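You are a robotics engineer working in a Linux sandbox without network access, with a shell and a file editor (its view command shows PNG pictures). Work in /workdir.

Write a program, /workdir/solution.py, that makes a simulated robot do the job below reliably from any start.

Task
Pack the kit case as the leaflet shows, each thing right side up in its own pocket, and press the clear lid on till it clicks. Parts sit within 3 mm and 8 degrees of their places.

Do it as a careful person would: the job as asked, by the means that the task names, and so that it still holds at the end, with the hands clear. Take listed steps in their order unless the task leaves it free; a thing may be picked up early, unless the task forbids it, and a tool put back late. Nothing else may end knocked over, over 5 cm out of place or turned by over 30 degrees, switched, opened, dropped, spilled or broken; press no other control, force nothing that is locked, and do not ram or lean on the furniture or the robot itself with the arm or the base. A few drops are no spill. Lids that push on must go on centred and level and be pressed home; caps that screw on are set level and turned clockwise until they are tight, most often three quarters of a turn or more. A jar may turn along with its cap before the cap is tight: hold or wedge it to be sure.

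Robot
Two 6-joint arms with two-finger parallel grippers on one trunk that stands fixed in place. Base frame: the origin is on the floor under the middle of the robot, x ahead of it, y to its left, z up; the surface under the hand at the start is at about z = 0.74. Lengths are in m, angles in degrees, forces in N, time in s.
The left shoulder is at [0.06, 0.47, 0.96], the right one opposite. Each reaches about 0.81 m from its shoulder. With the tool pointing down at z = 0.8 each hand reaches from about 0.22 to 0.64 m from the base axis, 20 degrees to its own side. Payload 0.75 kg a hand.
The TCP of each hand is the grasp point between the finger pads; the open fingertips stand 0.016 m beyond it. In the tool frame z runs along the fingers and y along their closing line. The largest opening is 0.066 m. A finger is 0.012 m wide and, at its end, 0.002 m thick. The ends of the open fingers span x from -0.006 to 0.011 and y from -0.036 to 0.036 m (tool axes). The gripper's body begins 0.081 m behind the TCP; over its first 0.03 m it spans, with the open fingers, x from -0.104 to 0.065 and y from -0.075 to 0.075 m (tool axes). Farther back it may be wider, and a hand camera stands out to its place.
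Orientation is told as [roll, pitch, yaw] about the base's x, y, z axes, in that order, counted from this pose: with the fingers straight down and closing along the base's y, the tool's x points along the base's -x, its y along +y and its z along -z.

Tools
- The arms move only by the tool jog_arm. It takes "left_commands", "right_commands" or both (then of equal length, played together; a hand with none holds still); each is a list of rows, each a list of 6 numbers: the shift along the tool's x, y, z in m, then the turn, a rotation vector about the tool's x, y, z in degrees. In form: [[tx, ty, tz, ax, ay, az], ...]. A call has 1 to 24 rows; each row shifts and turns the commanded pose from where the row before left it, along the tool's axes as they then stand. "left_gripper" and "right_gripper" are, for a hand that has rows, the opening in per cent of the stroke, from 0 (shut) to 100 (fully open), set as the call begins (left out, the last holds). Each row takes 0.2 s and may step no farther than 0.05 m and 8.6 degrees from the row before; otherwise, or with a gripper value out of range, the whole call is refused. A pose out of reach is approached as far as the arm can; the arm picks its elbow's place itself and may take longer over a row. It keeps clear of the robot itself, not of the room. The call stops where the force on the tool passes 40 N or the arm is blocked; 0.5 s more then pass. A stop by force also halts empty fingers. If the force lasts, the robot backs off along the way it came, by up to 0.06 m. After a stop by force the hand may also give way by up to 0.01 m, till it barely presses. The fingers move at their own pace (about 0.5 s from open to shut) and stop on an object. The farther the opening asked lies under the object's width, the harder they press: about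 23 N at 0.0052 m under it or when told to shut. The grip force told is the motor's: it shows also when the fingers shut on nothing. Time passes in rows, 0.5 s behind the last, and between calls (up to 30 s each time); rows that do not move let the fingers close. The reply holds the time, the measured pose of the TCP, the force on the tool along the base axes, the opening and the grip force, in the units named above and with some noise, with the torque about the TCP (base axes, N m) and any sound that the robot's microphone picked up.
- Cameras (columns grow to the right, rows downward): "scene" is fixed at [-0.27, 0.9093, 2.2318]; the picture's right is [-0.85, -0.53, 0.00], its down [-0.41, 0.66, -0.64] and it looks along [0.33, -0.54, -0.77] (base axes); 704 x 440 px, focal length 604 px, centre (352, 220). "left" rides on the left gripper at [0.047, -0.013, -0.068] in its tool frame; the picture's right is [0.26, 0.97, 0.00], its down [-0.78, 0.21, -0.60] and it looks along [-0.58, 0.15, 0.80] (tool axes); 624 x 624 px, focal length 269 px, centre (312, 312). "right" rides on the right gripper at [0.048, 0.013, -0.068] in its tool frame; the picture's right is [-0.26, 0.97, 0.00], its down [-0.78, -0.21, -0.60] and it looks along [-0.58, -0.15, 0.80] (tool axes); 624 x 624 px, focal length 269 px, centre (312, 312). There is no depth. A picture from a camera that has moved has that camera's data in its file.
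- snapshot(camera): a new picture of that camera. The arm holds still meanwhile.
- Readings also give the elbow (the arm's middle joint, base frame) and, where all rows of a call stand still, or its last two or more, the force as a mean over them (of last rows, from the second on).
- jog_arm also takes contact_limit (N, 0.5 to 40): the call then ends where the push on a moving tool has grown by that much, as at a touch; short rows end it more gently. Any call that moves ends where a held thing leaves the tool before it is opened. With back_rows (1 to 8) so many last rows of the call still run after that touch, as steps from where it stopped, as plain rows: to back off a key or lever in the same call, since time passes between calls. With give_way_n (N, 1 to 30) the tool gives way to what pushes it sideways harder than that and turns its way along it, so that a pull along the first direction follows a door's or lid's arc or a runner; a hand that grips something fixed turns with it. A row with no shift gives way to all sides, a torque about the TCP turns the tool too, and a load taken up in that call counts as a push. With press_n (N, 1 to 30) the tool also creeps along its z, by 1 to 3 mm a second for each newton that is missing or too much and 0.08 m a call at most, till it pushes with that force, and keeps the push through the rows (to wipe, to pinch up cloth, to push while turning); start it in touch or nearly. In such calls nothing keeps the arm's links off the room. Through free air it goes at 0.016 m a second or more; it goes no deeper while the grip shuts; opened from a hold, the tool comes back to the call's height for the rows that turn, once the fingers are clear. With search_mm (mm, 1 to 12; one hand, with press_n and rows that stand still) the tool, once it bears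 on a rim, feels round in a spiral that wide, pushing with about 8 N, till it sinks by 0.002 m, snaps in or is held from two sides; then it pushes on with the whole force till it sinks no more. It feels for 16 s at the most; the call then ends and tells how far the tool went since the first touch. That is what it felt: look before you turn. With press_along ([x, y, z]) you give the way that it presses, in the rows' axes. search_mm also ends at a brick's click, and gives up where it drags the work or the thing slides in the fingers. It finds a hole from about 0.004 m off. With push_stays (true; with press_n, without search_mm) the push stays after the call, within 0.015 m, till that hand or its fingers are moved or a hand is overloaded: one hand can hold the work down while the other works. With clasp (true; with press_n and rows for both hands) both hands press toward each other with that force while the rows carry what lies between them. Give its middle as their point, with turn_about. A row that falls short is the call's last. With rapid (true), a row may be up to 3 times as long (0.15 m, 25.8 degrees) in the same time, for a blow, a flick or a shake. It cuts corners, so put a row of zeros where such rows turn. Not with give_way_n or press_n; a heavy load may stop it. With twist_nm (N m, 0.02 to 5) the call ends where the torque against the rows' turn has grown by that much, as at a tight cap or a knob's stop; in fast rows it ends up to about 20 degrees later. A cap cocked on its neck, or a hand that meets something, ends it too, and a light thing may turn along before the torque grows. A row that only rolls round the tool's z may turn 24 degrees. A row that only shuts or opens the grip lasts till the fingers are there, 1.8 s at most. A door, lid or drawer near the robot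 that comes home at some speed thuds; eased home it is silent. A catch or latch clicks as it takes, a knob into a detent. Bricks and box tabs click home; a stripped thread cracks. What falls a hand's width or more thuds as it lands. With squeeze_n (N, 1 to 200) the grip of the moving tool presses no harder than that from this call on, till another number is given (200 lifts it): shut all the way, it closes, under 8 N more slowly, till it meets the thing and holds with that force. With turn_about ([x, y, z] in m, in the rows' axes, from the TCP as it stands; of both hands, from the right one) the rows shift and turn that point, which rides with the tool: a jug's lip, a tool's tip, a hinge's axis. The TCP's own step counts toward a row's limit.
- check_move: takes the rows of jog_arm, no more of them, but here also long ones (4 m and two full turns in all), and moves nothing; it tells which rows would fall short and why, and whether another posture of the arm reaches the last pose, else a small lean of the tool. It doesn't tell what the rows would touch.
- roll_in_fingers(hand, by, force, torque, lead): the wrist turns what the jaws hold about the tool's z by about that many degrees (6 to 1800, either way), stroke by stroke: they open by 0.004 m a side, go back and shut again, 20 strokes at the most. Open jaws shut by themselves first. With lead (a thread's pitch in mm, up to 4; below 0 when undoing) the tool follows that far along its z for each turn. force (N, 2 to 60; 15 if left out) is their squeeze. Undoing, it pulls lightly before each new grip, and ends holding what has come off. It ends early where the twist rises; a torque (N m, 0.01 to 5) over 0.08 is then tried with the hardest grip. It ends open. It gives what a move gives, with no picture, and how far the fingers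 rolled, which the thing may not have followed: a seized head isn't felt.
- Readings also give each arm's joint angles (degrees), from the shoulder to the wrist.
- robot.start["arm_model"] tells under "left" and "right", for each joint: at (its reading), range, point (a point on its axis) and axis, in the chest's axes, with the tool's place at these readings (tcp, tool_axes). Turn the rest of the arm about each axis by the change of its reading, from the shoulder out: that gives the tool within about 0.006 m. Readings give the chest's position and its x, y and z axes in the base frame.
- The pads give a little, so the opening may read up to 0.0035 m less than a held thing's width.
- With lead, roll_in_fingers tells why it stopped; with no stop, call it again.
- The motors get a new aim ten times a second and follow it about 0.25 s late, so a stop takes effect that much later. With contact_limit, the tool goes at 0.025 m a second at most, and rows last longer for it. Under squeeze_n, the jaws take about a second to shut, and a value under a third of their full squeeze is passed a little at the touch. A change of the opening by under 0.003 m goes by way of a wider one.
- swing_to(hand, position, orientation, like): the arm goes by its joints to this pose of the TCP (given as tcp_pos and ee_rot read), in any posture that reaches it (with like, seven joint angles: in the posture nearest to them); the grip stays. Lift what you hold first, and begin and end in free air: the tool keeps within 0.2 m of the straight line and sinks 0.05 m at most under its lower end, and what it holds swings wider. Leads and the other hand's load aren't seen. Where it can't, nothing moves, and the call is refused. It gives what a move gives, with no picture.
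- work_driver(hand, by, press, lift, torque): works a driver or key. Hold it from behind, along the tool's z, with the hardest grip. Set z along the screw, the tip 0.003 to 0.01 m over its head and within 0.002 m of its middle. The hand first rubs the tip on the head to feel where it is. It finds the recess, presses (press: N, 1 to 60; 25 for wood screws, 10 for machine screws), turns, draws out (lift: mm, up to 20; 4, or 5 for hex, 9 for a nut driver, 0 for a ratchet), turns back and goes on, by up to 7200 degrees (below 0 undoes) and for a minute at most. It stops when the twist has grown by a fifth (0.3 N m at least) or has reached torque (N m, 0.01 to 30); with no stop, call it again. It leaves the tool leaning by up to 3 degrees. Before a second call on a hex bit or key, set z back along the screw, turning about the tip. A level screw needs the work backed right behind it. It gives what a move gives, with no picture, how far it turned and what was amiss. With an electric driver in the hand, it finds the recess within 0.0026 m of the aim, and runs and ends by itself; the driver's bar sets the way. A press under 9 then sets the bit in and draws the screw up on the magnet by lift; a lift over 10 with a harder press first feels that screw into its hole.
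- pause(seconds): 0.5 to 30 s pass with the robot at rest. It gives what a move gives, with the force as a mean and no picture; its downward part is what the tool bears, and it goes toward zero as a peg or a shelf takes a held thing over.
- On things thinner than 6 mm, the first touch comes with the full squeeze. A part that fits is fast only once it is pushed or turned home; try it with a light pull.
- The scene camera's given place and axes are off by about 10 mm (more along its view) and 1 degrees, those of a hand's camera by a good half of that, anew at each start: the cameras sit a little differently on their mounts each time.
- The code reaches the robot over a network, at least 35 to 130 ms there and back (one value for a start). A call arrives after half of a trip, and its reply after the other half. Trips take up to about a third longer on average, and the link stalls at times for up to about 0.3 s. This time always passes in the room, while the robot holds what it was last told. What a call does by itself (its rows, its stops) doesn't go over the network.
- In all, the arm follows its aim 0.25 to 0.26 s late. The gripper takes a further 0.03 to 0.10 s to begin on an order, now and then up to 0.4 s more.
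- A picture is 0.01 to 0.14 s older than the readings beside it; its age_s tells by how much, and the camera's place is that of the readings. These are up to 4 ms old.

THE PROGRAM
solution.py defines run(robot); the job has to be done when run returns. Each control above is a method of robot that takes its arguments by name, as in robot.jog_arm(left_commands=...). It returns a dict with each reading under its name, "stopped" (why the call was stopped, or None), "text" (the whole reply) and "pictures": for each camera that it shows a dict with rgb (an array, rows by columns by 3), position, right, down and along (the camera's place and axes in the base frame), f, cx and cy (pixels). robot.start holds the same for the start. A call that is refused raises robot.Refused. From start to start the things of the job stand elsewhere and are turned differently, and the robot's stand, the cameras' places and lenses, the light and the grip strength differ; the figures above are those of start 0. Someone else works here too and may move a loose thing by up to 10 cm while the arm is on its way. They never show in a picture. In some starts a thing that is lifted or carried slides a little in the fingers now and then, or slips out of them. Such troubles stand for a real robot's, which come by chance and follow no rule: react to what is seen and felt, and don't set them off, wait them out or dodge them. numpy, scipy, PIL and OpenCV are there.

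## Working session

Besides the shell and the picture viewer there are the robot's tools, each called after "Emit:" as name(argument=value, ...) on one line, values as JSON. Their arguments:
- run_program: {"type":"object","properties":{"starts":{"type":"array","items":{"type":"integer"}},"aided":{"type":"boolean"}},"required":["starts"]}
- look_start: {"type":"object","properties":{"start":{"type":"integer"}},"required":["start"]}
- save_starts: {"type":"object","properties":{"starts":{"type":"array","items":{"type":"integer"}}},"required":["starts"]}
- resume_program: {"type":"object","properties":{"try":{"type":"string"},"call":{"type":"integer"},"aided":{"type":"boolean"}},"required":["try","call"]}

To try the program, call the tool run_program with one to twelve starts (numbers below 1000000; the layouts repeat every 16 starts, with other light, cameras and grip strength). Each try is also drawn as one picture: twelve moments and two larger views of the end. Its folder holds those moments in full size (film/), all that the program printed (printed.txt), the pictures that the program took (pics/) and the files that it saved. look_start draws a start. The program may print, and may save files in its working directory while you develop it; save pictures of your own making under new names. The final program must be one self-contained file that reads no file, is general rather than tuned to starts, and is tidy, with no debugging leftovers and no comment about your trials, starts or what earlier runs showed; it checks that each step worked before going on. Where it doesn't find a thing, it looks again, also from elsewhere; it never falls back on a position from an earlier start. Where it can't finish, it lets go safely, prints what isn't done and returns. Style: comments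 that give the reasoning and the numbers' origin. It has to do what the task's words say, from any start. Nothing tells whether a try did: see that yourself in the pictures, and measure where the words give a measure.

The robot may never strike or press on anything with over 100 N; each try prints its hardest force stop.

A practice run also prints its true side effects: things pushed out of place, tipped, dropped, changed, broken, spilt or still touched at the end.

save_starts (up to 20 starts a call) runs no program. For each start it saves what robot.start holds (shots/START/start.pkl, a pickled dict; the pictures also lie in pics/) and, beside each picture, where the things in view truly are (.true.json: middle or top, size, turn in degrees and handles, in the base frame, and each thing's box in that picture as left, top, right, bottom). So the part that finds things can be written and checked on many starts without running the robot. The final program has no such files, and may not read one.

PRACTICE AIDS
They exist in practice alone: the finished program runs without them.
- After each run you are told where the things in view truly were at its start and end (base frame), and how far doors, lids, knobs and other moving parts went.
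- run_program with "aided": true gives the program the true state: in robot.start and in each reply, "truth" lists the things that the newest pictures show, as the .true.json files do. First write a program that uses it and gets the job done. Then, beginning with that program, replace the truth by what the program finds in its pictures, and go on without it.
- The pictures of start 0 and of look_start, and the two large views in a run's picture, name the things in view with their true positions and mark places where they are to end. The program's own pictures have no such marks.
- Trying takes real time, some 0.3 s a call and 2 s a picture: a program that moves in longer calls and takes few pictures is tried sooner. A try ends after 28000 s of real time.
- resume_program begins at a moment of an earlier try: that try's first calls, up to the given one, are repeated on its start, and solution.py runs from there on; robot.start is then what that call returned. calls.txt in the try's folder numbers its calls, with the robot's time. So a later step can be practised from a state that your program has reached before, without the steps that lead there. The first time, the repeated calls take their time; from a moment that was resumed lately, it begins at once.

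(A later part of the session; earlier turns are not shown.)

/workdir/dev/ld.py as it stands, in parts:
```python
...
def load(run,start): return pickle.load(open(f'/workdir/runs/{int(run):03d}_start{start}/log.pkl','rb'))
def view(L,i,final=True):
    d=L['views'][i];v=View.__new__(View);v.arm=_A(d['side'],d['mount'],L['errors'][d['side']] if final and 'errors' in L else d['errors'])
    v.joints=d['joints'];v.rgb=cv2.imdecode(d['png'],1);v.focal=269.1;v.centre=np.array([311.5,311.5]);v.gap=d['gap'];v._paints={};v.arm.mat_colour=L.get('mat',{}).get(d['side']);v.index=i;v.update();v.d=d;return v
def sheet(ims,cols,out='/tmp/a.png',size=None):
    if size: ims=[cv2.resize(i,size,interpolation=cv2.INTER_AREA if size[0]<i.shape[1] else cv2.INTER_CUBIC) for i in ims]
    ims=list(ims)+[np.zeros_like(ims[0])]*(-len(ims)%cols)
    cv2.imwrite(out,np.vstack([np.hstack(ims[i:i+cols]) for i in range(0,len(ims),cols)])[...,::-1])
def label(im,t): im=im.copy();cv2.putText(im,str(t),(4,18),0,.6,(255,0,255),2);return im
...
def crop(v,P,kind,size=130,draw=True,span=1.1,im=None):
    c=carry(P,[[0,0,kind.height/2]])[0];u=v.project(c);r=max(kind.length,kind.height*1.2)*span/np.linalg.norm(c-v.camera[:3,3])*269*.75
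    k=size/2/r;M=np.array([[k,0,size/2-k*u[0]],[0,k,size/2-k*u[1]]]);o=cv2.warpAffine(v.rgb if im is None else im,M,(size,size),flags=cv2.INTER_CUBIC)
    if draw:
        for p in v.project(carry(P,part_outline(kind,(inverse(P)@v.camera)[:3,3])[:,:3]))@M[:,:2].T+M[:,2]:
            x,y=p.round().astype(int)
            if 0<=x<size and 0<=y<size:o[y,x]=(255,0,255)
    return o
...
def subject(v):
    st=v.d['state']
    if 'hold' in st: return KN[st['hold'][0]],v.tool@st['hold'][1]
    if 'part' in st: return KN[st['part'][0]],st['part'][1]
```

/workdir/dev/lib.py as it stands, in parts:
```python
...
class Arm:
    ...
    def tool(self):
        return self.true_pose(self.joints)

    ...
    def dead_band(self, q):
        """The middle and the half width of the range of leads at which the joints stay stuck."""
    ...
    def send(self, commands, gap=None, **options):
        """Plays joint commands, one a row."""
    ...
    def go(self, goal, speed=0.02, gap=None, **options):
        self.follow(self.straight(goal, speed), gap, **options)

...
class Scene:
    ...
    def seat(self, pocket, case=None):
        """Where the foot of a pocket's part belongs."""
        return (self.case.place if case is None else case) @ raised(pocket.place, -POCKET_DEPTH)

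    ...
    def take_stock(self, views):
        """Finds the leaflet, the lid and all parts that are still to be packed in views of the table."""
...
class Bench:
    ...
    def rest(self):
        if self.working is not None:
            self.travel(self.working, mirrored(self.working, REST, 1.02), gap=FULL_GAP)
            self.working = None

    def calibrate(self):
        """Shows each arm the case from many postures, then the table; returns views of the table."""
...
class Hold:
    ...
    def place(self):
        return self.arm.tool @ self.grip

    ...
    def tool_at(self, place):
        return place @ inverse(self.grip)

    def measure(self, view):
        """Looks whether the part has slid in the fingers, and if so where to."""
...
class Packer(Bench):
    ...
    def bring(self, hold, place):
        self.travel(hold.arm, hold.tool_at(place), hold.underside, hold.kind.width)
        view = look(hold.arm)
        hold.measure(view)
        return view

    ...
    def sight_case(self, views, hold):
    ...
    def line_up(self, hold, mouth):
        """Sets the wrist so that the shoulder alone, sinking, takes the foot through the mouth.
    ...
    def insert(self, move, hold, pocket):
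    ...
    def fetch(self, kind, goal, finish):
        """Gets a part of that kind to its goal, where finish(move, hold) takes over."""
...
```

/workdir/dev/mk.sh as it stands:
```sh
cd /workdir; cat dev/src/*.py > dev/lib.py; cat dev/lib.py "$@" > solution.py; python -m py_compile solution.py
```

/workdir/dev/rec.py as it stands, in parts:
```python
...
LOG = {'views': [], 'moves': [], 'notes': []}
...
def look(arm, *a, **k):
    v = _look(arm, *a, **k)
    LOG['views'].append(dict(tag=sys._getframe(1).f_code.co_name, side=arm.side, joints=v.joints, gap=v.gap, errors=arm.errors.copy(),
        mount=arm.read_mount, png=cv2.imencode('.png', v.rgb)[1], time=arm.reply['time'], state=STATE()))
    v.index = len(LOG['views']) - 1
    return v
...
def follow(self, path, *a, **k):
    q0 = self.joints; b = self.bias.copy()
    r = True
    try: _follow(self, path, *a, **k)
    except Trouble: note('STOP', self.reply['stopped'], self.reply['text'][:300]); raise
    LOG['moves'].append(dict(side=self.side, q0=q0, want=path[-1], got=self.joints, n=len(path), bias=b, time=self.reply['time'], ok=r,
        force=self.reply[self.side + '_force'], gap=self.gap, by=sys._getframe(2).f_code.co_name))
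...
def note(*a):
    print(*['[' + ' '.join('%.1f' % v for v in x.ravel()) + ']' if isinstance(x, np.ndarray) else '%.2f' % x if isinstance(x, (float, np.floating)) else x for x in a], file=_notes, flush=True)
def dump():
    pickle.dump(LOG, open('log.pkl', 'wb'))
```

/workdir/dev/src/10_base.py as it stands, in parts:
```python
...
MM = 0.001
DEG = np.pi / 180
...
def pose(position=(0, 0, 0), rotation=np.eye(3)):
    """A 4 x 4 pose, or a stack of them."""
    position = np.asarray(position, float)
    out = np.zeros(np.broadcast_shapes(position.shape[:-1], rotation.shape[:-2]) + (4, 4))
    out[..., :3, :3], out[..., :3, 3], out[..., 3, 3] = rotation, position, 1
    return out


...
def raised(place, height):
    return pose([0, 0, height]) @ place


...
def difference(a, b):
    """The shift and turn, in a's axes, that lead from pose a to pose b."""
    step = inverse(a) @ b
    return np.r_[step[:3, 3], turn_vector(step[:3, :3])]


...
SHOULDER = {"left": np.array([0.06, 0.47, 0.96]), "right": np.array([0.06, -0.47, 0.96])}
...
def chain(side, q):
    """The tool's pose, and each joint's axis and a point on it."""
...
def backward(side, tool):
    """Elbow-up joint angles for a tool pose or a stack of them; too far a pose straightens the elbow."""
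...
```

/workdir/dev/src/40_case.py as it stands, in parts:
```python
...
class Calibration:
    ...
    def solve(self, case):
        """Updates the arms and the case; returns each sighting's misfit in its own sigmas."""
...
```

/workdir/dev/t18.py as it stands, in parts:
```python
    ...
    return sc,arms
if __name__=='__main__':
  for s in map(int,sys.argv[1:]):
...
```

```bash
cd /workdir && sed -n '/^brown switch/,/TROUBLE/p' runs/017_start45/notes.txt | cut -c1-150; echo =====; sed -n '/^screw vial right/,/ATTEMPT/p' runs/017_start44/notes.txt | cut -c1-150
```

```text
brown switch box right tilt 5 cost 1.56  [312.7 -557.1] t 164.80
   sight 43 60 0.83 0.98 [0.3 -0.2 0.3] [-0.0 0.0 -0.5]
   sight 44 120 0.88 0.96 [-2.6 0.1 2.3] [-0.0 0.0 0.3]
   gap 18.90 20.00
   off [-2.5 -0.2 2.5] [0.1 -0.0 0.4] held 45 39 / 42 [-0.2 1.0 0.3] [0.2 -0.8 -0.2]
   hand 46 37 / 42 [0.0 0.1 -0.1] [0.0 -0.3 0.0] | 40 / 41 [2.4 -0.3 -1.6] [0.1 1.3 -0.5] gap 18.90
   case 46 157 0.96 [-0.3 -0.6 0.5] [0.1 0.0 -0.0]
   hand 47 39 / 42 [0.0 0.0 -0.1] [0.1 -0.4 -0.0] | 41 / 41 [2.2 -0.3 -1.4] [0.0 1.4 -0.6] gap 18.90
   case 47 215 0.91 [0.0 0.0 0.5] [0.1 0.0 -0.0]
   line [1.4 -0.5 -0.1] 3.48
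   line [-0.2 1.2 -0.1] 3.71
   line [-0.2 0.1 -0.1] 3.02
   sink 0 [0.1 -0.5 0.8] [14.1, 9.4, 4.6]
   sink 1 [0.2 -0.8 0.7] [1.5, 0.2, 2.8]
   sink 2 [1.0 0.3 0.6] [12.5, 9.4, 4.1]
   sink 3 [0.9 -0.1 0.2] [8.2, 6.3, 2.7]
   hand 48 25 / 42 [0.1 -0.1 -0.1] [0.0 -0.1 -0.0] | 40 / 41 [1.5 0.0 0.1] [-0.2 1.8 -0.9] gap 18.90
   SLID
   case 48 62 0.77 [0.3 0.1 0.6] [-0.0 -0.0 0.2]
   line [-0.9 -1.5 -0.6] 6.49
   line [-0.7 0.5 0.0] 5.80
   line [0.8 0.4 -0.1] 7.74
   line [-0.1 0.1 -0.0] 9.40
   sink 0 [0.4 -0.8 1.8] [-3.4, -2.1, 1.5]
   sink 1 [0.8 -1.2 1.3] [-1.4, -0.7, 6.2]
   sink 2 [1.0 -1.3 1.0] [9.3, 6.1, 3.7]
   sink 3 [0.1 -0.0 0.6] [-11.6, -8.8, 2.2]
   hand 49 33 / 41 [-0.0 -0.0 -0.1] [-0.0 0.2 0.0] | 42 / 57 [4.3 -1.0 -3.3] [-0.3 1.2 -0.3] gap 18.90
   case 49 75 0.94 [0.7 0.0 0.2] [0.3 -0.0 0.0]
   line [2.2 -0.8 -0.2] 4.17
   line [0.5 -0.2 0.2] 2.72
   sink 0 [2.1 -1.0 2.6] [14.2, 9.6, 2.2]
   sink 1 [1.9 -0.6 1.8] [13.7, 9.6, 5.7]
   sink 2 [1.6 -0.7 2.3] [8.7, 5.7, 2.2]
   sink 3 [2.7 2.3 1.2] [-18.7, -12.8, 0.1]
   hand 50 16 / 41 [0.0 0.2 -0.0] [-0.0 0.1 0.2] | 51 / 58 [-0.4 0.1 0.1] [0.2 2.9 -0.1] gap 18.90
   SLID
   case 50 64 0.83 [-0.7 0.0 0.4] [0.1 -0.0 -0.1]
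   line [0.1 -2.6 -0.3] 5.40
   line [-0.4 0.1 0.0] 7.70
   sink 0 [-0.8 -0.9 0.8] [-0.3, 0.0, 2.0]
   sink 1 [-0.5 -1.0 0.9] [15.1, 11.5, 3.4]
   sink 2 [-2.0 0.7 -0.4] [3.9, 2.3, 0.9]
   sink 3 [-1.9 -2.0 1.1] [-13.9, -10.0, 1.5]
   hand 51 29 / 58 [0.1 -0.0 -0.0] [0.0 0.1 0.0] | 44 / 57 [-0.2 0.4 1.4] [-0.0 3.3 -1.0] gap 18.90
   SLID
   case 51 56 0.74 [-0.7 0.9 0.3] [0.1 -0.0 0.1]
   line [1.0 -0.9 -0.8] 6.49
   line [-0.7 -0.8 -0.1] 5.54
   line [0.5 0.3 -0.0] 5.68
   sink 0 [0.4 0.2 3.7] [14.2, 10.0, 3.5]
   sink 1 [0.4 0.4 3.4] [-8.5, -5.1, 1.0]
   sink 2 [-0.1 2.0 3.6] [6.8, 4.5, 2.7]
   sink 3 [-1.5 -0.9 2.7] [12.3, 5.6, 2.3]
   hand 52 34 / 57 [-0.2 -0.1 -0.2] [-0.0 0.2 0.3] | 40 / 56 [-1.6 0.4 1.5] [-0.1 2.9 -0.5] gap 18.90
   case 52 44 0.68 [0.4 0.1 0.5] [0.1 -0.0 0.0]
   line [0.5 -1.8 -0.2] 2.52
   line [-0.2 -0.5 -0.1] 2.41
   sink 0 [1.5 -2.1 3.7] [4.4, 2.2, 1.1]
   sink 1 [1.4 -2.5 2.6] [13.4, 7.9, 5.4]
   sink 2 [1.4 -1.0 2.3] [3.5, 2.9, 3.4]
   sink 3 [-0.1 -1.8 2.3] [-14.5, -8.6, 2.2]
TROUBLE the brown switch box does not go in
=====
screw vial right tilt 0 cost 0.37  [241.1 0.4] t 445.70
   sight 106 52 0.71 0.00 [0.1 -0.7 -0.7] [-0.0 -0.0 -0.0]
   sight 107 104 0.73 0.00 [0.0 0.1 -0.2] [-0.0 -0.0 0.0]
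   gap 17.50 19.00
   off [1.0 -0.2 0.6] [-0.1 -0.1 -0.2] held 108 25 / 36 [0.9 0.2 -0.3] [-0.3 -0.4 -0.0]
   hand 109 30 / 35 [0.2 0.2 0.0] [-0.0 -0.1 0.0] | 32 / 38 [1.2 -0.0 -3.6] [0.1 3.6 -0.0] gap 17.50
   case 109 152 0.86 [1.1 -2.6 0.8] [0.4 -0.2 -0.2]
   hand 110 33 / 36 [0.1 0.1 0.0] [-0.1 -0.1 0.0] | 33 / 35 [0.1 0.1 0.1] [-0.3 -0.2 -0.0] gap 17.50
   case 110 303 0.80 [-0.0 0.0 1.2] [0.7 -0.2 0.0]
   line [-0.0 -2.5 0.0] 4.49
   line [0.1 0.2 0.0] 4.95
   sink 0 [-0.4 0.6 -2.6] [-3.7, -3.5, 0.5]
   sink 1 [-0.1 -0.4 -2.9] [1.5, 1.3, 2.7]
   sink 2 [-0.6 -0.4 -3.0] [3.0, 2.0, 1.5]
   sink 3 [0.9 0.1 -3.0] [-2.7, -2.9, 1.2]
   hand 111 31 / 35 [0.1 0.2 0.0] [-0.0 -0.1 0.0] | 31 / 35 [0.1 0.3 0.1] [0.0 -0.2 0.0] gap 17.50
   case 111 147 0.86 [0.1 -0.6 1.0] [0.4 -0.1 -0.3]
   line [1.0 -1.3 0.0] 3.56
   line [-0.0 -0.2 0.0] 3.60
   sink 0 [-0.2 0.7 -2.5] [0.5, -0.8, 0.4]
   sink 1 [-0.2 0.3 -3.2] [-3.7, -3.9, -1.1]
   sink 2 [-0.4 0.3 -3.1] [2.5, 2.9, 1.9]
   sink 3 [-0.5 0.4 -3.2] [-2.5, -2.7, -0.1]
   hand 112 31 / 35 [0.1 0.2 0.0] [-0.0 -0.1 0.0] | 34 / 37 [-3.4 1.0 2.2] [0.5 3.1 -0.0] gap 17.50
   case 112 153 0.85 [0.7 -0.8 1.1] [0.4 -0.2 0.1]
   line [1.1 -1.7 0.0] 3.60
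   line [-0.2 -0.2 0.0] 3.55
   sink 0 [0.9 0.4 -2.5] [-1.8, -3.7, -1.9]
   sink 1 [0.8 0.3 -2.6] [3.4, 2.4, 1.8]
   sink 2 [1.0 0.1 -2.8] [3.5, 2.2, 1.1]
   sink 3 [0.5 -1.7 -3.0] [-0.2, -1.1, 0.9]
   hand 113 32 / 35 [0.1 0.2 0.0] [-0.0 -0.0 0.0] | 33 / 35 [0.2 0.2 -0.1] [-0.1 0.0 0.0] gap 17.50
   case 113 149 0.84 [-0.1 0.1 0.8] [0.4 -0.1 0.0]
   line [-0.4 -1.3 0.0] 4.50
   line [0.3 1.2 0.0] 4.75
   line [0.2 -0.8 0.0] 4.91
   line [0.2 0.6 0.0] 5.04
   sink 0 [-2.2 1.2 -1.8] [-4.3, -4.2, -1.0]
   sink 1 [-2.2 0.8 -1.8] [-2.2, -1.6, 1.6]
   sink 2 [0.2 -0.9 -2.2] [-2.2, -1.5, 1.0]
   sink 3 [-2.5 -1.6 -2.0] [5.1, 4.2, 3.3]
   hand 114 33 / 36 [0.1 0.1 0.0] [-0.1 -0.1 0.0] | 33 / 35 [0.1 0.1 0.1] [-0.2 -0.2 0.0] gap 17.50
   case 114 154 0.85 [0.1 -0.3 0.9] [0.4 -0.1 -0.0]
   line [0.8 -1.5 0.0] 4.83
   line [-0.5 0.1 0.0] 4.88
   sink 0 [-0.1 1.7 -1.2] [-1.4, -4.3, 1.3]
   sink 1 [0.8 0.4 -2.2] [-0.2, 0.5, 1.9]
   sink 2 [-0.1 0.1 -1.8] [0.1, -1.3, 1.5]
   sink 3 [-0.3 1.3 -1.6] [3.5, 1.4, 2.5]
   hand 115 33 / 36 [0.1 0.2 0.0] [-0.1 -0.0 -0.0] | 33 / 35 [0.1 0.2 -0.0] [-0.1 -0.1 -0.0] gap 17.50
   case 115 159 0.85 [0.1 0.1 1.0] [0.4 -0.2 -0.0]
   line [-1.5 -2.3 0.0] 4.32
   line [1.1 -0.5 0.0] 4.92
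   line [0.1 0.4 0.0] 5.26
   sink 0 [-0.7 -0.0 -4.5] [-2.9, -2.6, -1.8]
   ATTEMPT screw vial 5 0
```

```bash
cd /workdir && cat > dev/t20.py <<'E'
from ld import *
def show(run,s,idx,size=300,span=1.3):
    L=load(run,s);out=[]
    for i in idx:
        v=view(L,i);k,P=subject(v)
        im=v.rgb.copy()
        out.append(label(crop(v,P,k,size,span=span),f'{s}:{i}'))
    return out
if __name__=='__main__':
    a=sys.argv[1:];ims=[]
    for t in a[1:]:
        s,r=t.split(':');ims+=show(a[0],int(s),[int(x) for x in r.split(',')])
    sheet(ims,5)
E
cd dev && python t20.py 17 34:106,107,108,109,110 44:107,108,109,110,111 45:44,45,46,47,48 38:37,38,39,40,41
```

```text
(no output)
```

View /tmp/a.png

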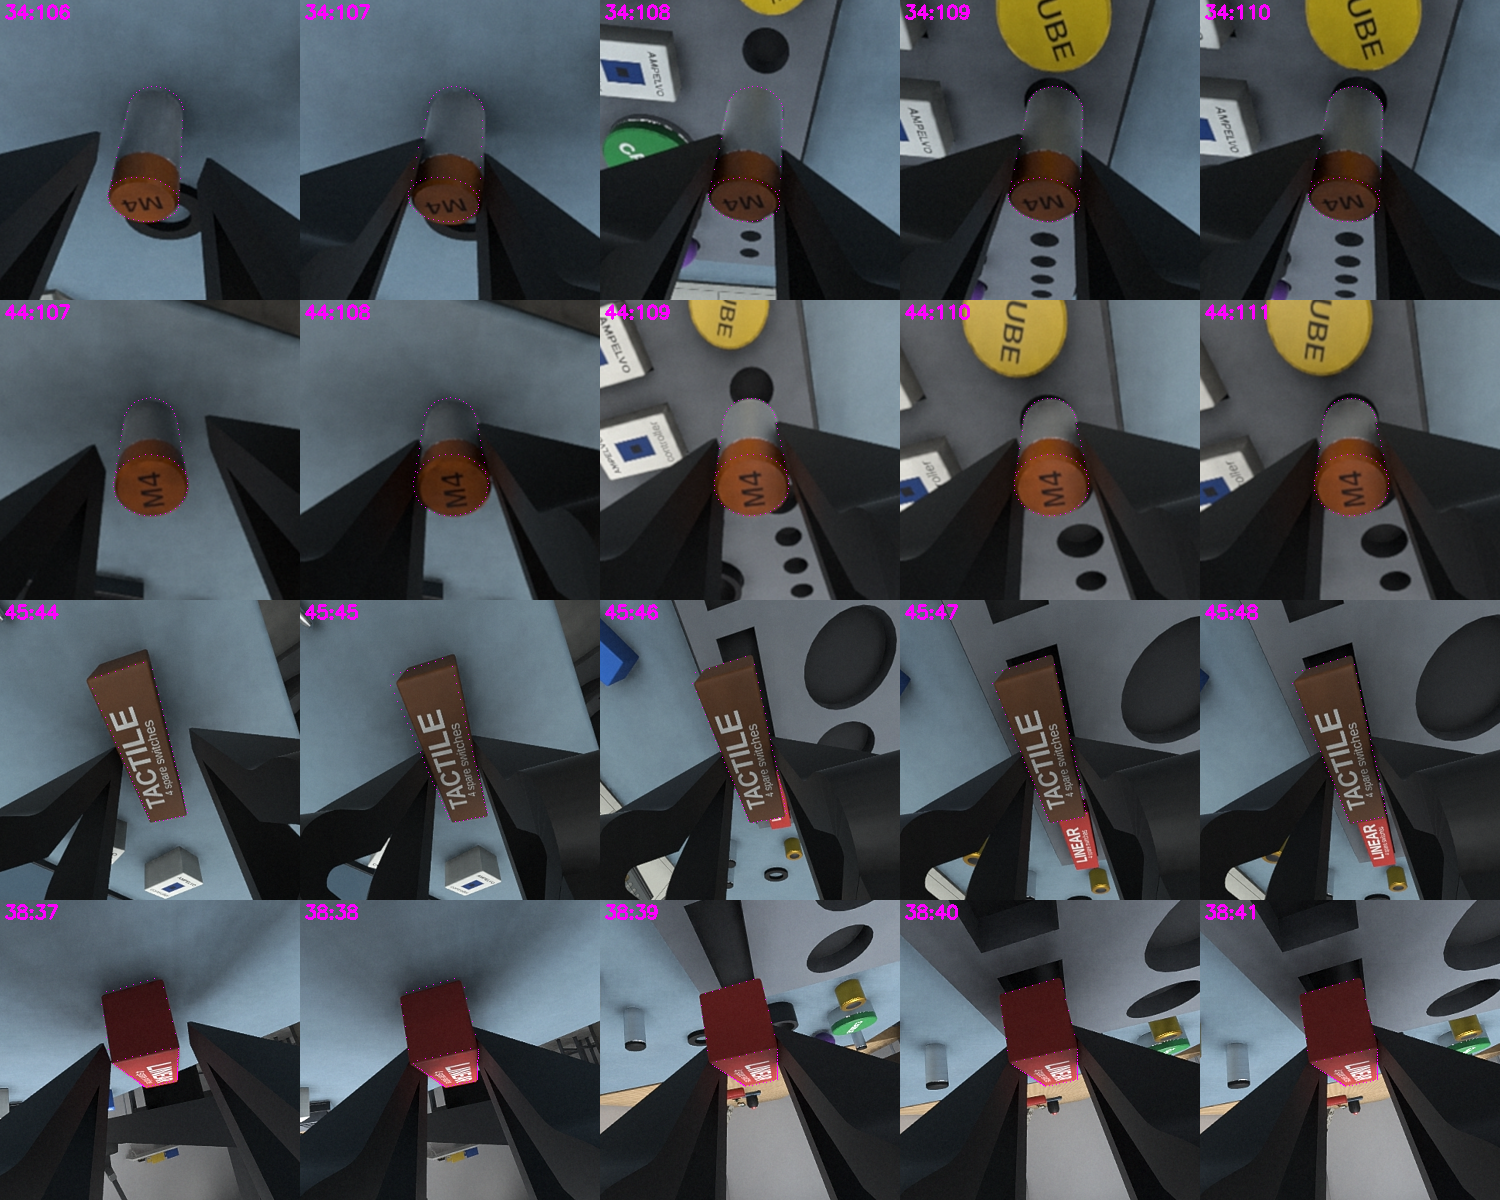

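```bash
cd /workdir && grep -l "search_mm" dev/*.py; grep -n "search_mm\|squeeze_n\|give_way" dev/e*.py | cut -c1-220; ls runs; cat dev/e9.py; cat runs/017_start44/calls.txt | tail -20; ls runs/017_start44
```

```text
002_start0
003_start0
004_start0
005_start0
006_start0
008_start0
008_start3
008_start7
009_start0
009_start3
010_start0
010_start21
011_start0
011_start5
012_start33
012_start34
012_start35
012_start36
012_start38
012_start39
012_start40
012_start41
012_start42
012_start43
012_start44
012_start45
013_start33
013_start42
014_start33
015_start33
016_start33
017_start33
017_start34
017_start35
017_start38
017_start40
017_start42
017_start44
017_start45

def run(robot):
    arm = Arm(robot, 'right'); R = []; rng = np.random.default_rng(1)
    def rec(tag):
        r = arm.reply; R.append((tag, backward('right', arm.command), arm.joints, r.get('right_mean force', r['right_force']), r['right_force'], r['right_torque'], r['time'], r['right_joint angles']))
    def sw(q, like):
        t = arm.command = forward('right', q); k = dict(like=np.insert(q / DEG, 2, 0).tolist()) if like else {}
        arm.reply = robot.swing_to(hand='right', position=t[:3, 3].tolist(), orientation=Rotation.from_matrix(t[:3, :3] @ FINGERS_DOWN).as_euler("xyz", degrees=True).tolist(), **k); arm.reply = robot.pause(seconds=.6)
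    for x, y, tilt in ((.46, -.03, 15), (.46, -.04, 0)):
        goal = pose([x, y, .85], hand_rotation(45 * DEG, tilt * DEG))
        arm.follow(sweep(arm, arm.joints, arm.joints_for(goal))); rec('go')
        arm.reply = robot.pause(seconds=12); rec('pause'); arm.reply = robot.pause(seconds=1); rec('pause')
        c = backward('right', arm.command)
        for like in (0, 1):
          for k in range(12):
            d = np.zeros(6); d[4] = (.6 if k % 2 else -.6) * DEG
            sw(c + d, like); rec('like' if like else 'swing')
    pickle.dump(R, open('R.pkl', 'wb'))
607 890.2 s jog_arm
608 891.4 s jog_arm
609 892.6 s jog_arm
610 894.2 s jog_arm
611 895.8 s jog_arm
612 897.4 s jog_arm
613 897.5 s snapshot
614 900.2 s jog_arm
615 900.3 s snapshot
616 903.0 s jog_arm
617 903.1 s snapshot
618 905.8 s jog_arm
619 906.0 s snapshot
620 908.7 s jog_arm
621 908.8 s snapshot
622 909.8 s swing_to
623 911.0 s jog_arm
624 912.8 s jog_arm
625 912.8 s snapshot
626 916.7 s jog_arm
calls.txt
film
film.png
log.pkl
notes.txt
pics
printed.txt
solution.py
```

```bash
cd /workdir && python - <<'E'
import json,glob
f=sorted(glob.glob('shots/0/pics/*.true.json'));print(f)
d=json.load(open(f[0]))
for t in (d if isinstance(d,list) else d['things'])[:16]: print(t)
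E
tail -5 runs/017_start44/printed.txt
```

```text
['shots/0/pics/000_left.true.json', 'shots/0/pics/000_right.true.json', 'shots/0/pics/000_scene.true.json']
{'name': 'kit case', 'centre': [0.418, -0.07, 0.751], 'size': [0.268, 0.178, 0.022], 'yaw': -90.0, 'tilt': 0, 'foot_top_z': [0.74, 0.762], 'box': [0, 85, 244, 301]}
{'name': 'red switch box', 'centre': [0.285, -0.137, 0.751], 'size': [0.072, 0.02, 0.023], 'yaw': 79.0, 'tilt': 0, 'foot_top_z': [0.74, 0.763], 'box': [0, 7, 63, 67]}
{'name': 'brown switch box', 'centre': [0.3, -0.511, 0.751], 'size': [0.072, 0.02, 0.023], 'yaw': 139.0, 'tilt': 0, 'foot_top_z': [0.74, 0.763]}
{'name': 'blue switch box', 'centre': [0.258, -0.433, 0.751], 'size': [0.072, 0.02, 0.023], 'yaw': -18.0, 'tilt': 0, 'foot_top_z': [0.74, 0.763]}
{'name': 'white controller pack', 'centre': [0.253, -0.218, 0.751], 'size': [0.026, 0.04, 0.023], 'yaw': 99.0, 'tilt': 0, 'foot_top_z': [0.74, 0.763]}
{'name': 'white controller pack', 'centre': [0.248, -0.316, 0.751], 'size': [0.026, 0.04, 0.023], 'yaw': 14.0, 'tilt': 0, 'foot_top_z': [0.74, 0.763]}
{'name': 'purple ball', 'centre': [0.453, 0.298, 0.757], 'size': [0.034, 0.034, 0.034], 'yaw': 108.0, 'tilt': 0, 'foot_top_z': [0.74, 0.774], 'box': [391, 294, 412, 319]}
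{'name': 'black ball seat', 'centre': [0.568, 0.12, 0.751], 'size': [0.044, 0.044, 0.022], 'yaw': -10.0, 'tilt': 0, 'foot_top_z': [0.74, 0.762], 'box': [247, 325, 278, 356]}
{'name': 'cable tin', 'centre': [0.559, -0.037, 0.752], 'size': [0.05, 0.05, 0.024], 'yaw': 7.0, 'tilt': 0, 'foot_top_z': [0.74, 0.764], 'box': [165, 313, 176, 331]}
{'name': 'tenting leg', 'centre': [0.356, -0.234, 0.757], 'size': [0.016, 0.016, 0.034], 'yaw': -35.0, 'tilt': 0, 'foot_top_z': [0.74, 0.774]}
{'name': 'tenting leg', 'centre': [0.264, 0.192, 0.757], 'size': [0.016, 0.016, 0.034], 'yaw': 30.0, 'tilt': 0, 'foot_top_z': [0.74, 0.774], 'box': [374, 106, 399, 128]}
{'name': 'tenting leg', 'centre': [0.377, 0.355, 0.757], 'size': [0.016, 0.016, 0.034], 'yaw': 27.0, 'tilt': 0, 'foot_top_z': [0.74, 0.774], 'box': [460, 255, 486, 278]}
{'name': 'tenting leg', 'centre': [0.324, 0.31, 0.757], 'size': [0.016, 0.016, 0.034], 'yaw': -21.0, 'tilt': 0, 'foot_top_z': [0.74, 0.774], 'box': [450, 204, 478, 226]}
{'name': 'brass knob', 'centre': [0.579, 0.031, 0.751], 'size': [0.022, 0.022, 0.022], 'yaw': 140.0, 'tilt': 0, 'foot_top_z': [0.74, 0.762], 'box': [193, 325, 212, 345]}
{'name': 'brass knob', 'centre': [0.398, 0.262, 0.751], 'size': [0.022, 0.022, 0.022], 'yaw': -60.0, 'tilt': 0, 'foot_top_z': [0.74, 0.762], 'box': [385, 251, 407, 273]}
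{'name': 'screw vial', 'centre': [0.463, 0.148, 0.76], 'size': [0.019, 0.019, 0.04], 'yaw': 14.0, 'tilt': 0, 'foot_top_z': [0.74, 0.78], 'box': [286, 276, 303, 304]}
```

```bash
cd /workdir && cat > dev/e10.py <<'E'

def tr(arm, kind, near):
    T = [t for t in (LAST[0].get('truth') or []) if kind.name.split()[-1] in t['name']]
    if not T: return None
    t = min(T, key=lambda t: np.linalg.norm(np.array(t['centre'][:2]) - near[:2, 3]))
    c = [t for t in LAST[0]['truth'] if t['name'] == 'kit case']
    return t['centre'], t['tilt'], t['yaw'], c and (c[0]['centre'][:2], c[0]['yaw'])
LAST = [None]
def trials(p, move, hold, pocket, rng):
    arm, kind = hold.arm, hold.kind
    mouth_in = lambda case: case @ pocket.place @ move.leave
    views = [p.bring(hold, raised(mouth_in(p.scene.case.place), 0.04))]
    mouth = mouth_in(p.sight_case(views, hold))
    height = lambda: difference(mouth, hold.place)[2]
    lever = np.linalg.norm((mouth[:3, 3] - SHOULDER[arm.side])[:2])
    J2 = np.array([0, 1, 0, 0, 0, 0.])
    def state(tag): note('      ', tag, difference(mouth, hold.place)[:3] / MM, arm.reply[arm.side + '_force'], 't', arm.reply['time'])
    for k in range(12):
        method = ('spiral', 'search', 'push')[k % 3]; size = (1.5, 2.5)[k // 3 % 2]; a = rng.uniform(0, 2 * np.pi)
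        for _ in range(3):
            off = difference(raised(mouth, 5 * MM), hold.place)
            if abs(off[2]) > 2.5 * MM or np.linalg.norm(off[:2]) > 3 * MM:
                arm.go(hold.tool_at(raised(mouth, 5 * MM)))
        v = look(arm); hold.measure(v); note('   truth', tr(arm, kind, mouth))
        mouth = mouth_in(p.sight_case([v], hold))
        aim = mouth @ pose([size * MM * np.cos(a), size * MM * np.sin(a), 0])
        p.line_up(hold, aim)
        drop = J2 * (height() + 4 * MM) / lever
        arm.follow([arm.joints + drop * share for share in (0.4, 0.7, 1)], free=False)
        state('touch'); v = look(arm); note('   truth', v.index, tr(arm, kind, mouth))
        t0 = arm.reply['time']; d0 = difference(mouth, hold.place)[:3] / MM
        q, command = arm.joints, backward(arm.side, arm.command); middle, width = arm.dead_band(q)
        if method == 'push':
            for extra in (6, 12, 20):
                command[1] = q[1] + middle[1] + width[1] + extra * MM / lever
                arm.send([command] * 2); state(f'push {extra}')
                if height() < -6 * MM: break
        elif method == 'spiral':
            command[1] = q[1] + middle[1] + width[1] + 6 * MM / lever
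            _, axes, points = chain(arm.side, q)
            slopes = np.cross(axes[3:5], hold.place[:3, 3] - points[3:5])[:, :2].T
            yaw = np.array([axes[3, 2], axes[4, 2]]) / -axes[5, 2]
            for radius in (1, 2, 3):
                ang = np.arange(11) * 45 * DEG
                W = np.linalg.solve(slopes, radius * MM * np.array([np.cos(ang), np.sin(ang)]) * np.r_[.7, np.ones(8), .5, 0]).T
                W = np.c_[W, W @ yaw]
                lead = np.sign(np.diff(W, axis=0, prepend=0)) * width[3:] * [1, 1, 0]; lead[-1] = 0
                arm.send([command + np.r_[0, 0, 0, w] for w in W + lead]); state(f'spiral {radius}')
                if height() < -5 * MM: break
        else:
            arm.reply = arm.robot.jog_arm(**{arm.side + "_commands": [[0] * 6] * 3}, press_n=8, search_mm=4, press_along=(-arm.tool[2, :3]).tolist())
            arm.command = None; state('search'); note('      ', arm.reply['stopped'], '|', arm.reply['text'].split('time:')[0][:300], '|', arm.reply['text'].split('chest axes')[-1][75:375])
        v = look(arm); note('   truth', v.index, tr(arm, kind, mouth))
        note('RESULT', kind.name, round(move.tilt / DEG), method, size, d0, difference(mouth, hold.place)[:3] / MM, arm.reply['time'] - t0)
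        arm.follow([arm.joints + J2 * (height() - 5 * MM) / lever * s for s in (.5, 1)], free=False)
    p.insert(move, hold, pocket)

def run(robot):
    global STATE
    snap = robot.snapshot
    class R:
        def __getattr__(s, k): return getattr(robot, k)
        def snapshot(s, **k): LAST[0] = snap(**k); return LAST[0]
    try:
        p = Packer(R()); sc = p.scene
        def STATE():
            f = sys._getframe(2); d = dict(case=sc.case.place, filled=[k.filled for k in sc.case.pockets], loose=[(k.kind.name, k.place) for k in sc.loose], lid=sc.lid and sc.lid.place, truth=LAST[0].get('truth'))
            L = f.f_locals
            if 'hold' in L: d['hold'] = (L['hold'].kind.name, L['hold'].grip)
            if 'part' in L: d['part'] = (L['part'].kind.name, L['part'].place)
            if 'mouth' in L: d['mouth'] = L['mouth']
            return d
        LOG['truth'] = robot.start.get('truth')
        sc.take_stock(p.calibrate())
        LOG['errors'] = {s: a.errors for s, a in p.arms.items()}; LOG['case'] = sc.case.place; LOG['mat'] = {s: a.mat_colour for s, a in p.arms.items()}
        LOG['leaflet'] = sc.leaflet
        rng = np.random.default_rng(int(sc.case.place[0, 3] * 1e6))
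        for i in (1, 3, 6, 9, 11, 13):
            pocket = sc.case.pockets[i]
            try: p.fetch(pocket.kind, lambda: sc.seat(pocket), lambda move, hold: trials(p, move, hold, pocket, rng))
            except Trouble as e: note('GAVE UP', e)
            dump()
        p.rest()
    except Exception as e: note(traceback.format_exc()); print('exception', e)
    dump()
E
sh dev/mk.sh dev/rec.py dev/e10.py
```

```text
(no output)
```

Emit:
run_program(starts=[33,44], aided=true)

```text
start 33: the program ran to its end; ended at 2395 s after 1549 calls; force stops 4, the hardest at 40 N; side effects: none; picture: runs/018_start33/film.png
truly, at the start (base frame, m): kit case middle [0.418, 0.03, 0.751], turned -90.0 degrees; red switch box middle [0.337, -0.303, 0.751], turned -178.0 degrees; brown switch box middle [0.368, -0.163, 0.751], turned -28.0 degrees; blue switch box middle [0.273, -0.003, 0.751], turned 125.0 degrees; white controller pack middle [0.318, -0.236, 0.751], turned -102.0 degrees; white controller pack middle [0.311, -0.399, 0.751], turned -1.0 degrees; purple ball middle [0.57, 0.363, 0.757], turned 133.0 degrees; black ball seat middle [0.354, 0.264, 0.751], turned 111.0 degrees; cable tin middle [0.565, -0.076, 0.752], turned -94.0 degrees; tenting leg middle [0.475, 0.363, 0.757], turned 48.0 degrees; tenting leg middle [0.456, 0.277, 0.757], turned 128.0 degrees; tenting leg middle [0.43, 0.21, 0.757], turned -146.0 degrees; tenting leg middle [0.324, 0.193, 0.757], turned -164.0 degrees; brass knob middle [0.256, 0.125, 0.751], turned 36.0 degrees; brass knob middle [0.241, 0.255, 0.751], turned 124.0 degrees; screw vial middle [0.536, 0.199, 0.76], turned 50.0 degrees
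truly, at the end (base frame, m): kit case middle [0.411, 0.035, 0.751], turned -92.0 degrees; red switch box middle [0.337, -0.303, 0.751], turned -178.0 degrees; brown switch box middle [0.471, 0.033, 0.761], turned -92.0 degrees; blue switch box middle [0.273, -0.003, 0.751], turned 125.0 degrees; white controller pack middle [0.409, -0.027, 0.761], turned -92.0 degrees; white controller pack middle [0.411, -0.025, 0.784], turned -92.0 degrees; purple ball middle [0.57, 0.363, 0.757], turned 133.0 degrees; black ball seat middle [0.354, 0.264, 0.751], turned 111.0 degrees; cable tin middle [0.411, 0.029, 0.762], turned -74.0 degrees; tenting leg middle [0.475, 0.363, 0.757], turned 48.0 degrees; tenting leg middle [0.367, 0.074, 0.779], turned 116.0 degrees; tenting leg middle [0.43, 0.21, 0.757], turned -146.0 degrees; tenting leg middle [0.324, 0.193, 0.757], turned -164.0 degrees; brass knob middle [0.35, 0.031, 0.761], turned 32.0 degrees; brass knob middle [0.353, 0.025, 0.783], turned 108.0 degrees; screw vial middle [0.36, -0.052, 0.782], turned 19.0 degrees

start 44: the program ran to its end; ended at 1931 s after 1269 calls; force stops 1, the hardest at 40 N; side effects: none; picture: runs/018_start44/film.png
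truly, at the start (base frame, m): kit case middle [0.41, -0.114, 0.751], turned -90.0 degrees; red switch box middle [0.339, -0.306, 0.751], turned -87.0 degrees; brown switch box middle [0.566, -0.195, 0.751], turned -165.0 degrees; blue switch box middle [0.334, -0.426, 0.751], turned 87.0 degrees; white controller pack middle [0.28, -0.249, 0.751], turned -71.0 degrees; white controller pack middle [0.27, -0.409, 0.751], turned -179.0 degrees; purple ball middle [0.33, 0.24, 0.757], turned 88.0 degrees; black ball seat middle [0.334, 0.324, 0.751], turned 37.0 degrees; cable tin middle [0.643, 0.226, 0.752], turned 24.0 degrees; tenting leg middle [0.338, 0.054, 0.757], turned 34.0 degrees; tenting leg middle [0.226, 0.25, 0.757], turned -22.0 degrees; tenting leg middle [0.449, 0.137, 0.757], turned 169.0 degrees; tenting leg middle [0.259, 0.068, 0.757], turned -176.0 degrees; brass knob middle [0.46, 0.379, 0.751], turned -134.0 degrees; brass knob middle [0.603, -0.037, 0.751], turned 178.0 degrees; screw vial middle [0.4, 0.221, 0.76], turned -156.0 degrees
truly, at the end (base frame, m): kit case middle [0.397, -0.122, 0.751], turned -89.0 degrees; red switch box middle [0.339, -0.306, 0.751], turned -87.0 degrees; blue switch box middle [0.334, -0.426, 0.751], turned 87.0 degrees; white controller pack middle [0.399, -0.185, 0.761], turned -89.0 degrees; white controller pack middle [0.27, -0.409, 0.751], turned -179.0 degrees; black ball seat middle [0.334, 0.324, 0.751], turned 37.0 degrees; tenting leg middle [0.338, 0.054, 0.757], turned 34.0 degrees; tenting leg middle [0.226, 0.25, 0.757], turned -22.0 degrees; clear lid middle [0.56, -0.416, 0.775], turned 2.0 degrees; orange plug middle [0.268, -0.599, 0.746], turned -2.0 degrees; green plug middle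 [0.318, -0.599, 0.746], turned -2.0 degrees; red plug middle [0.368, -0.599, 0.746], turned -2.0 degrees; yellow plug middle [0.418, -0.599, 0.746], turned -2.0 degrees
```

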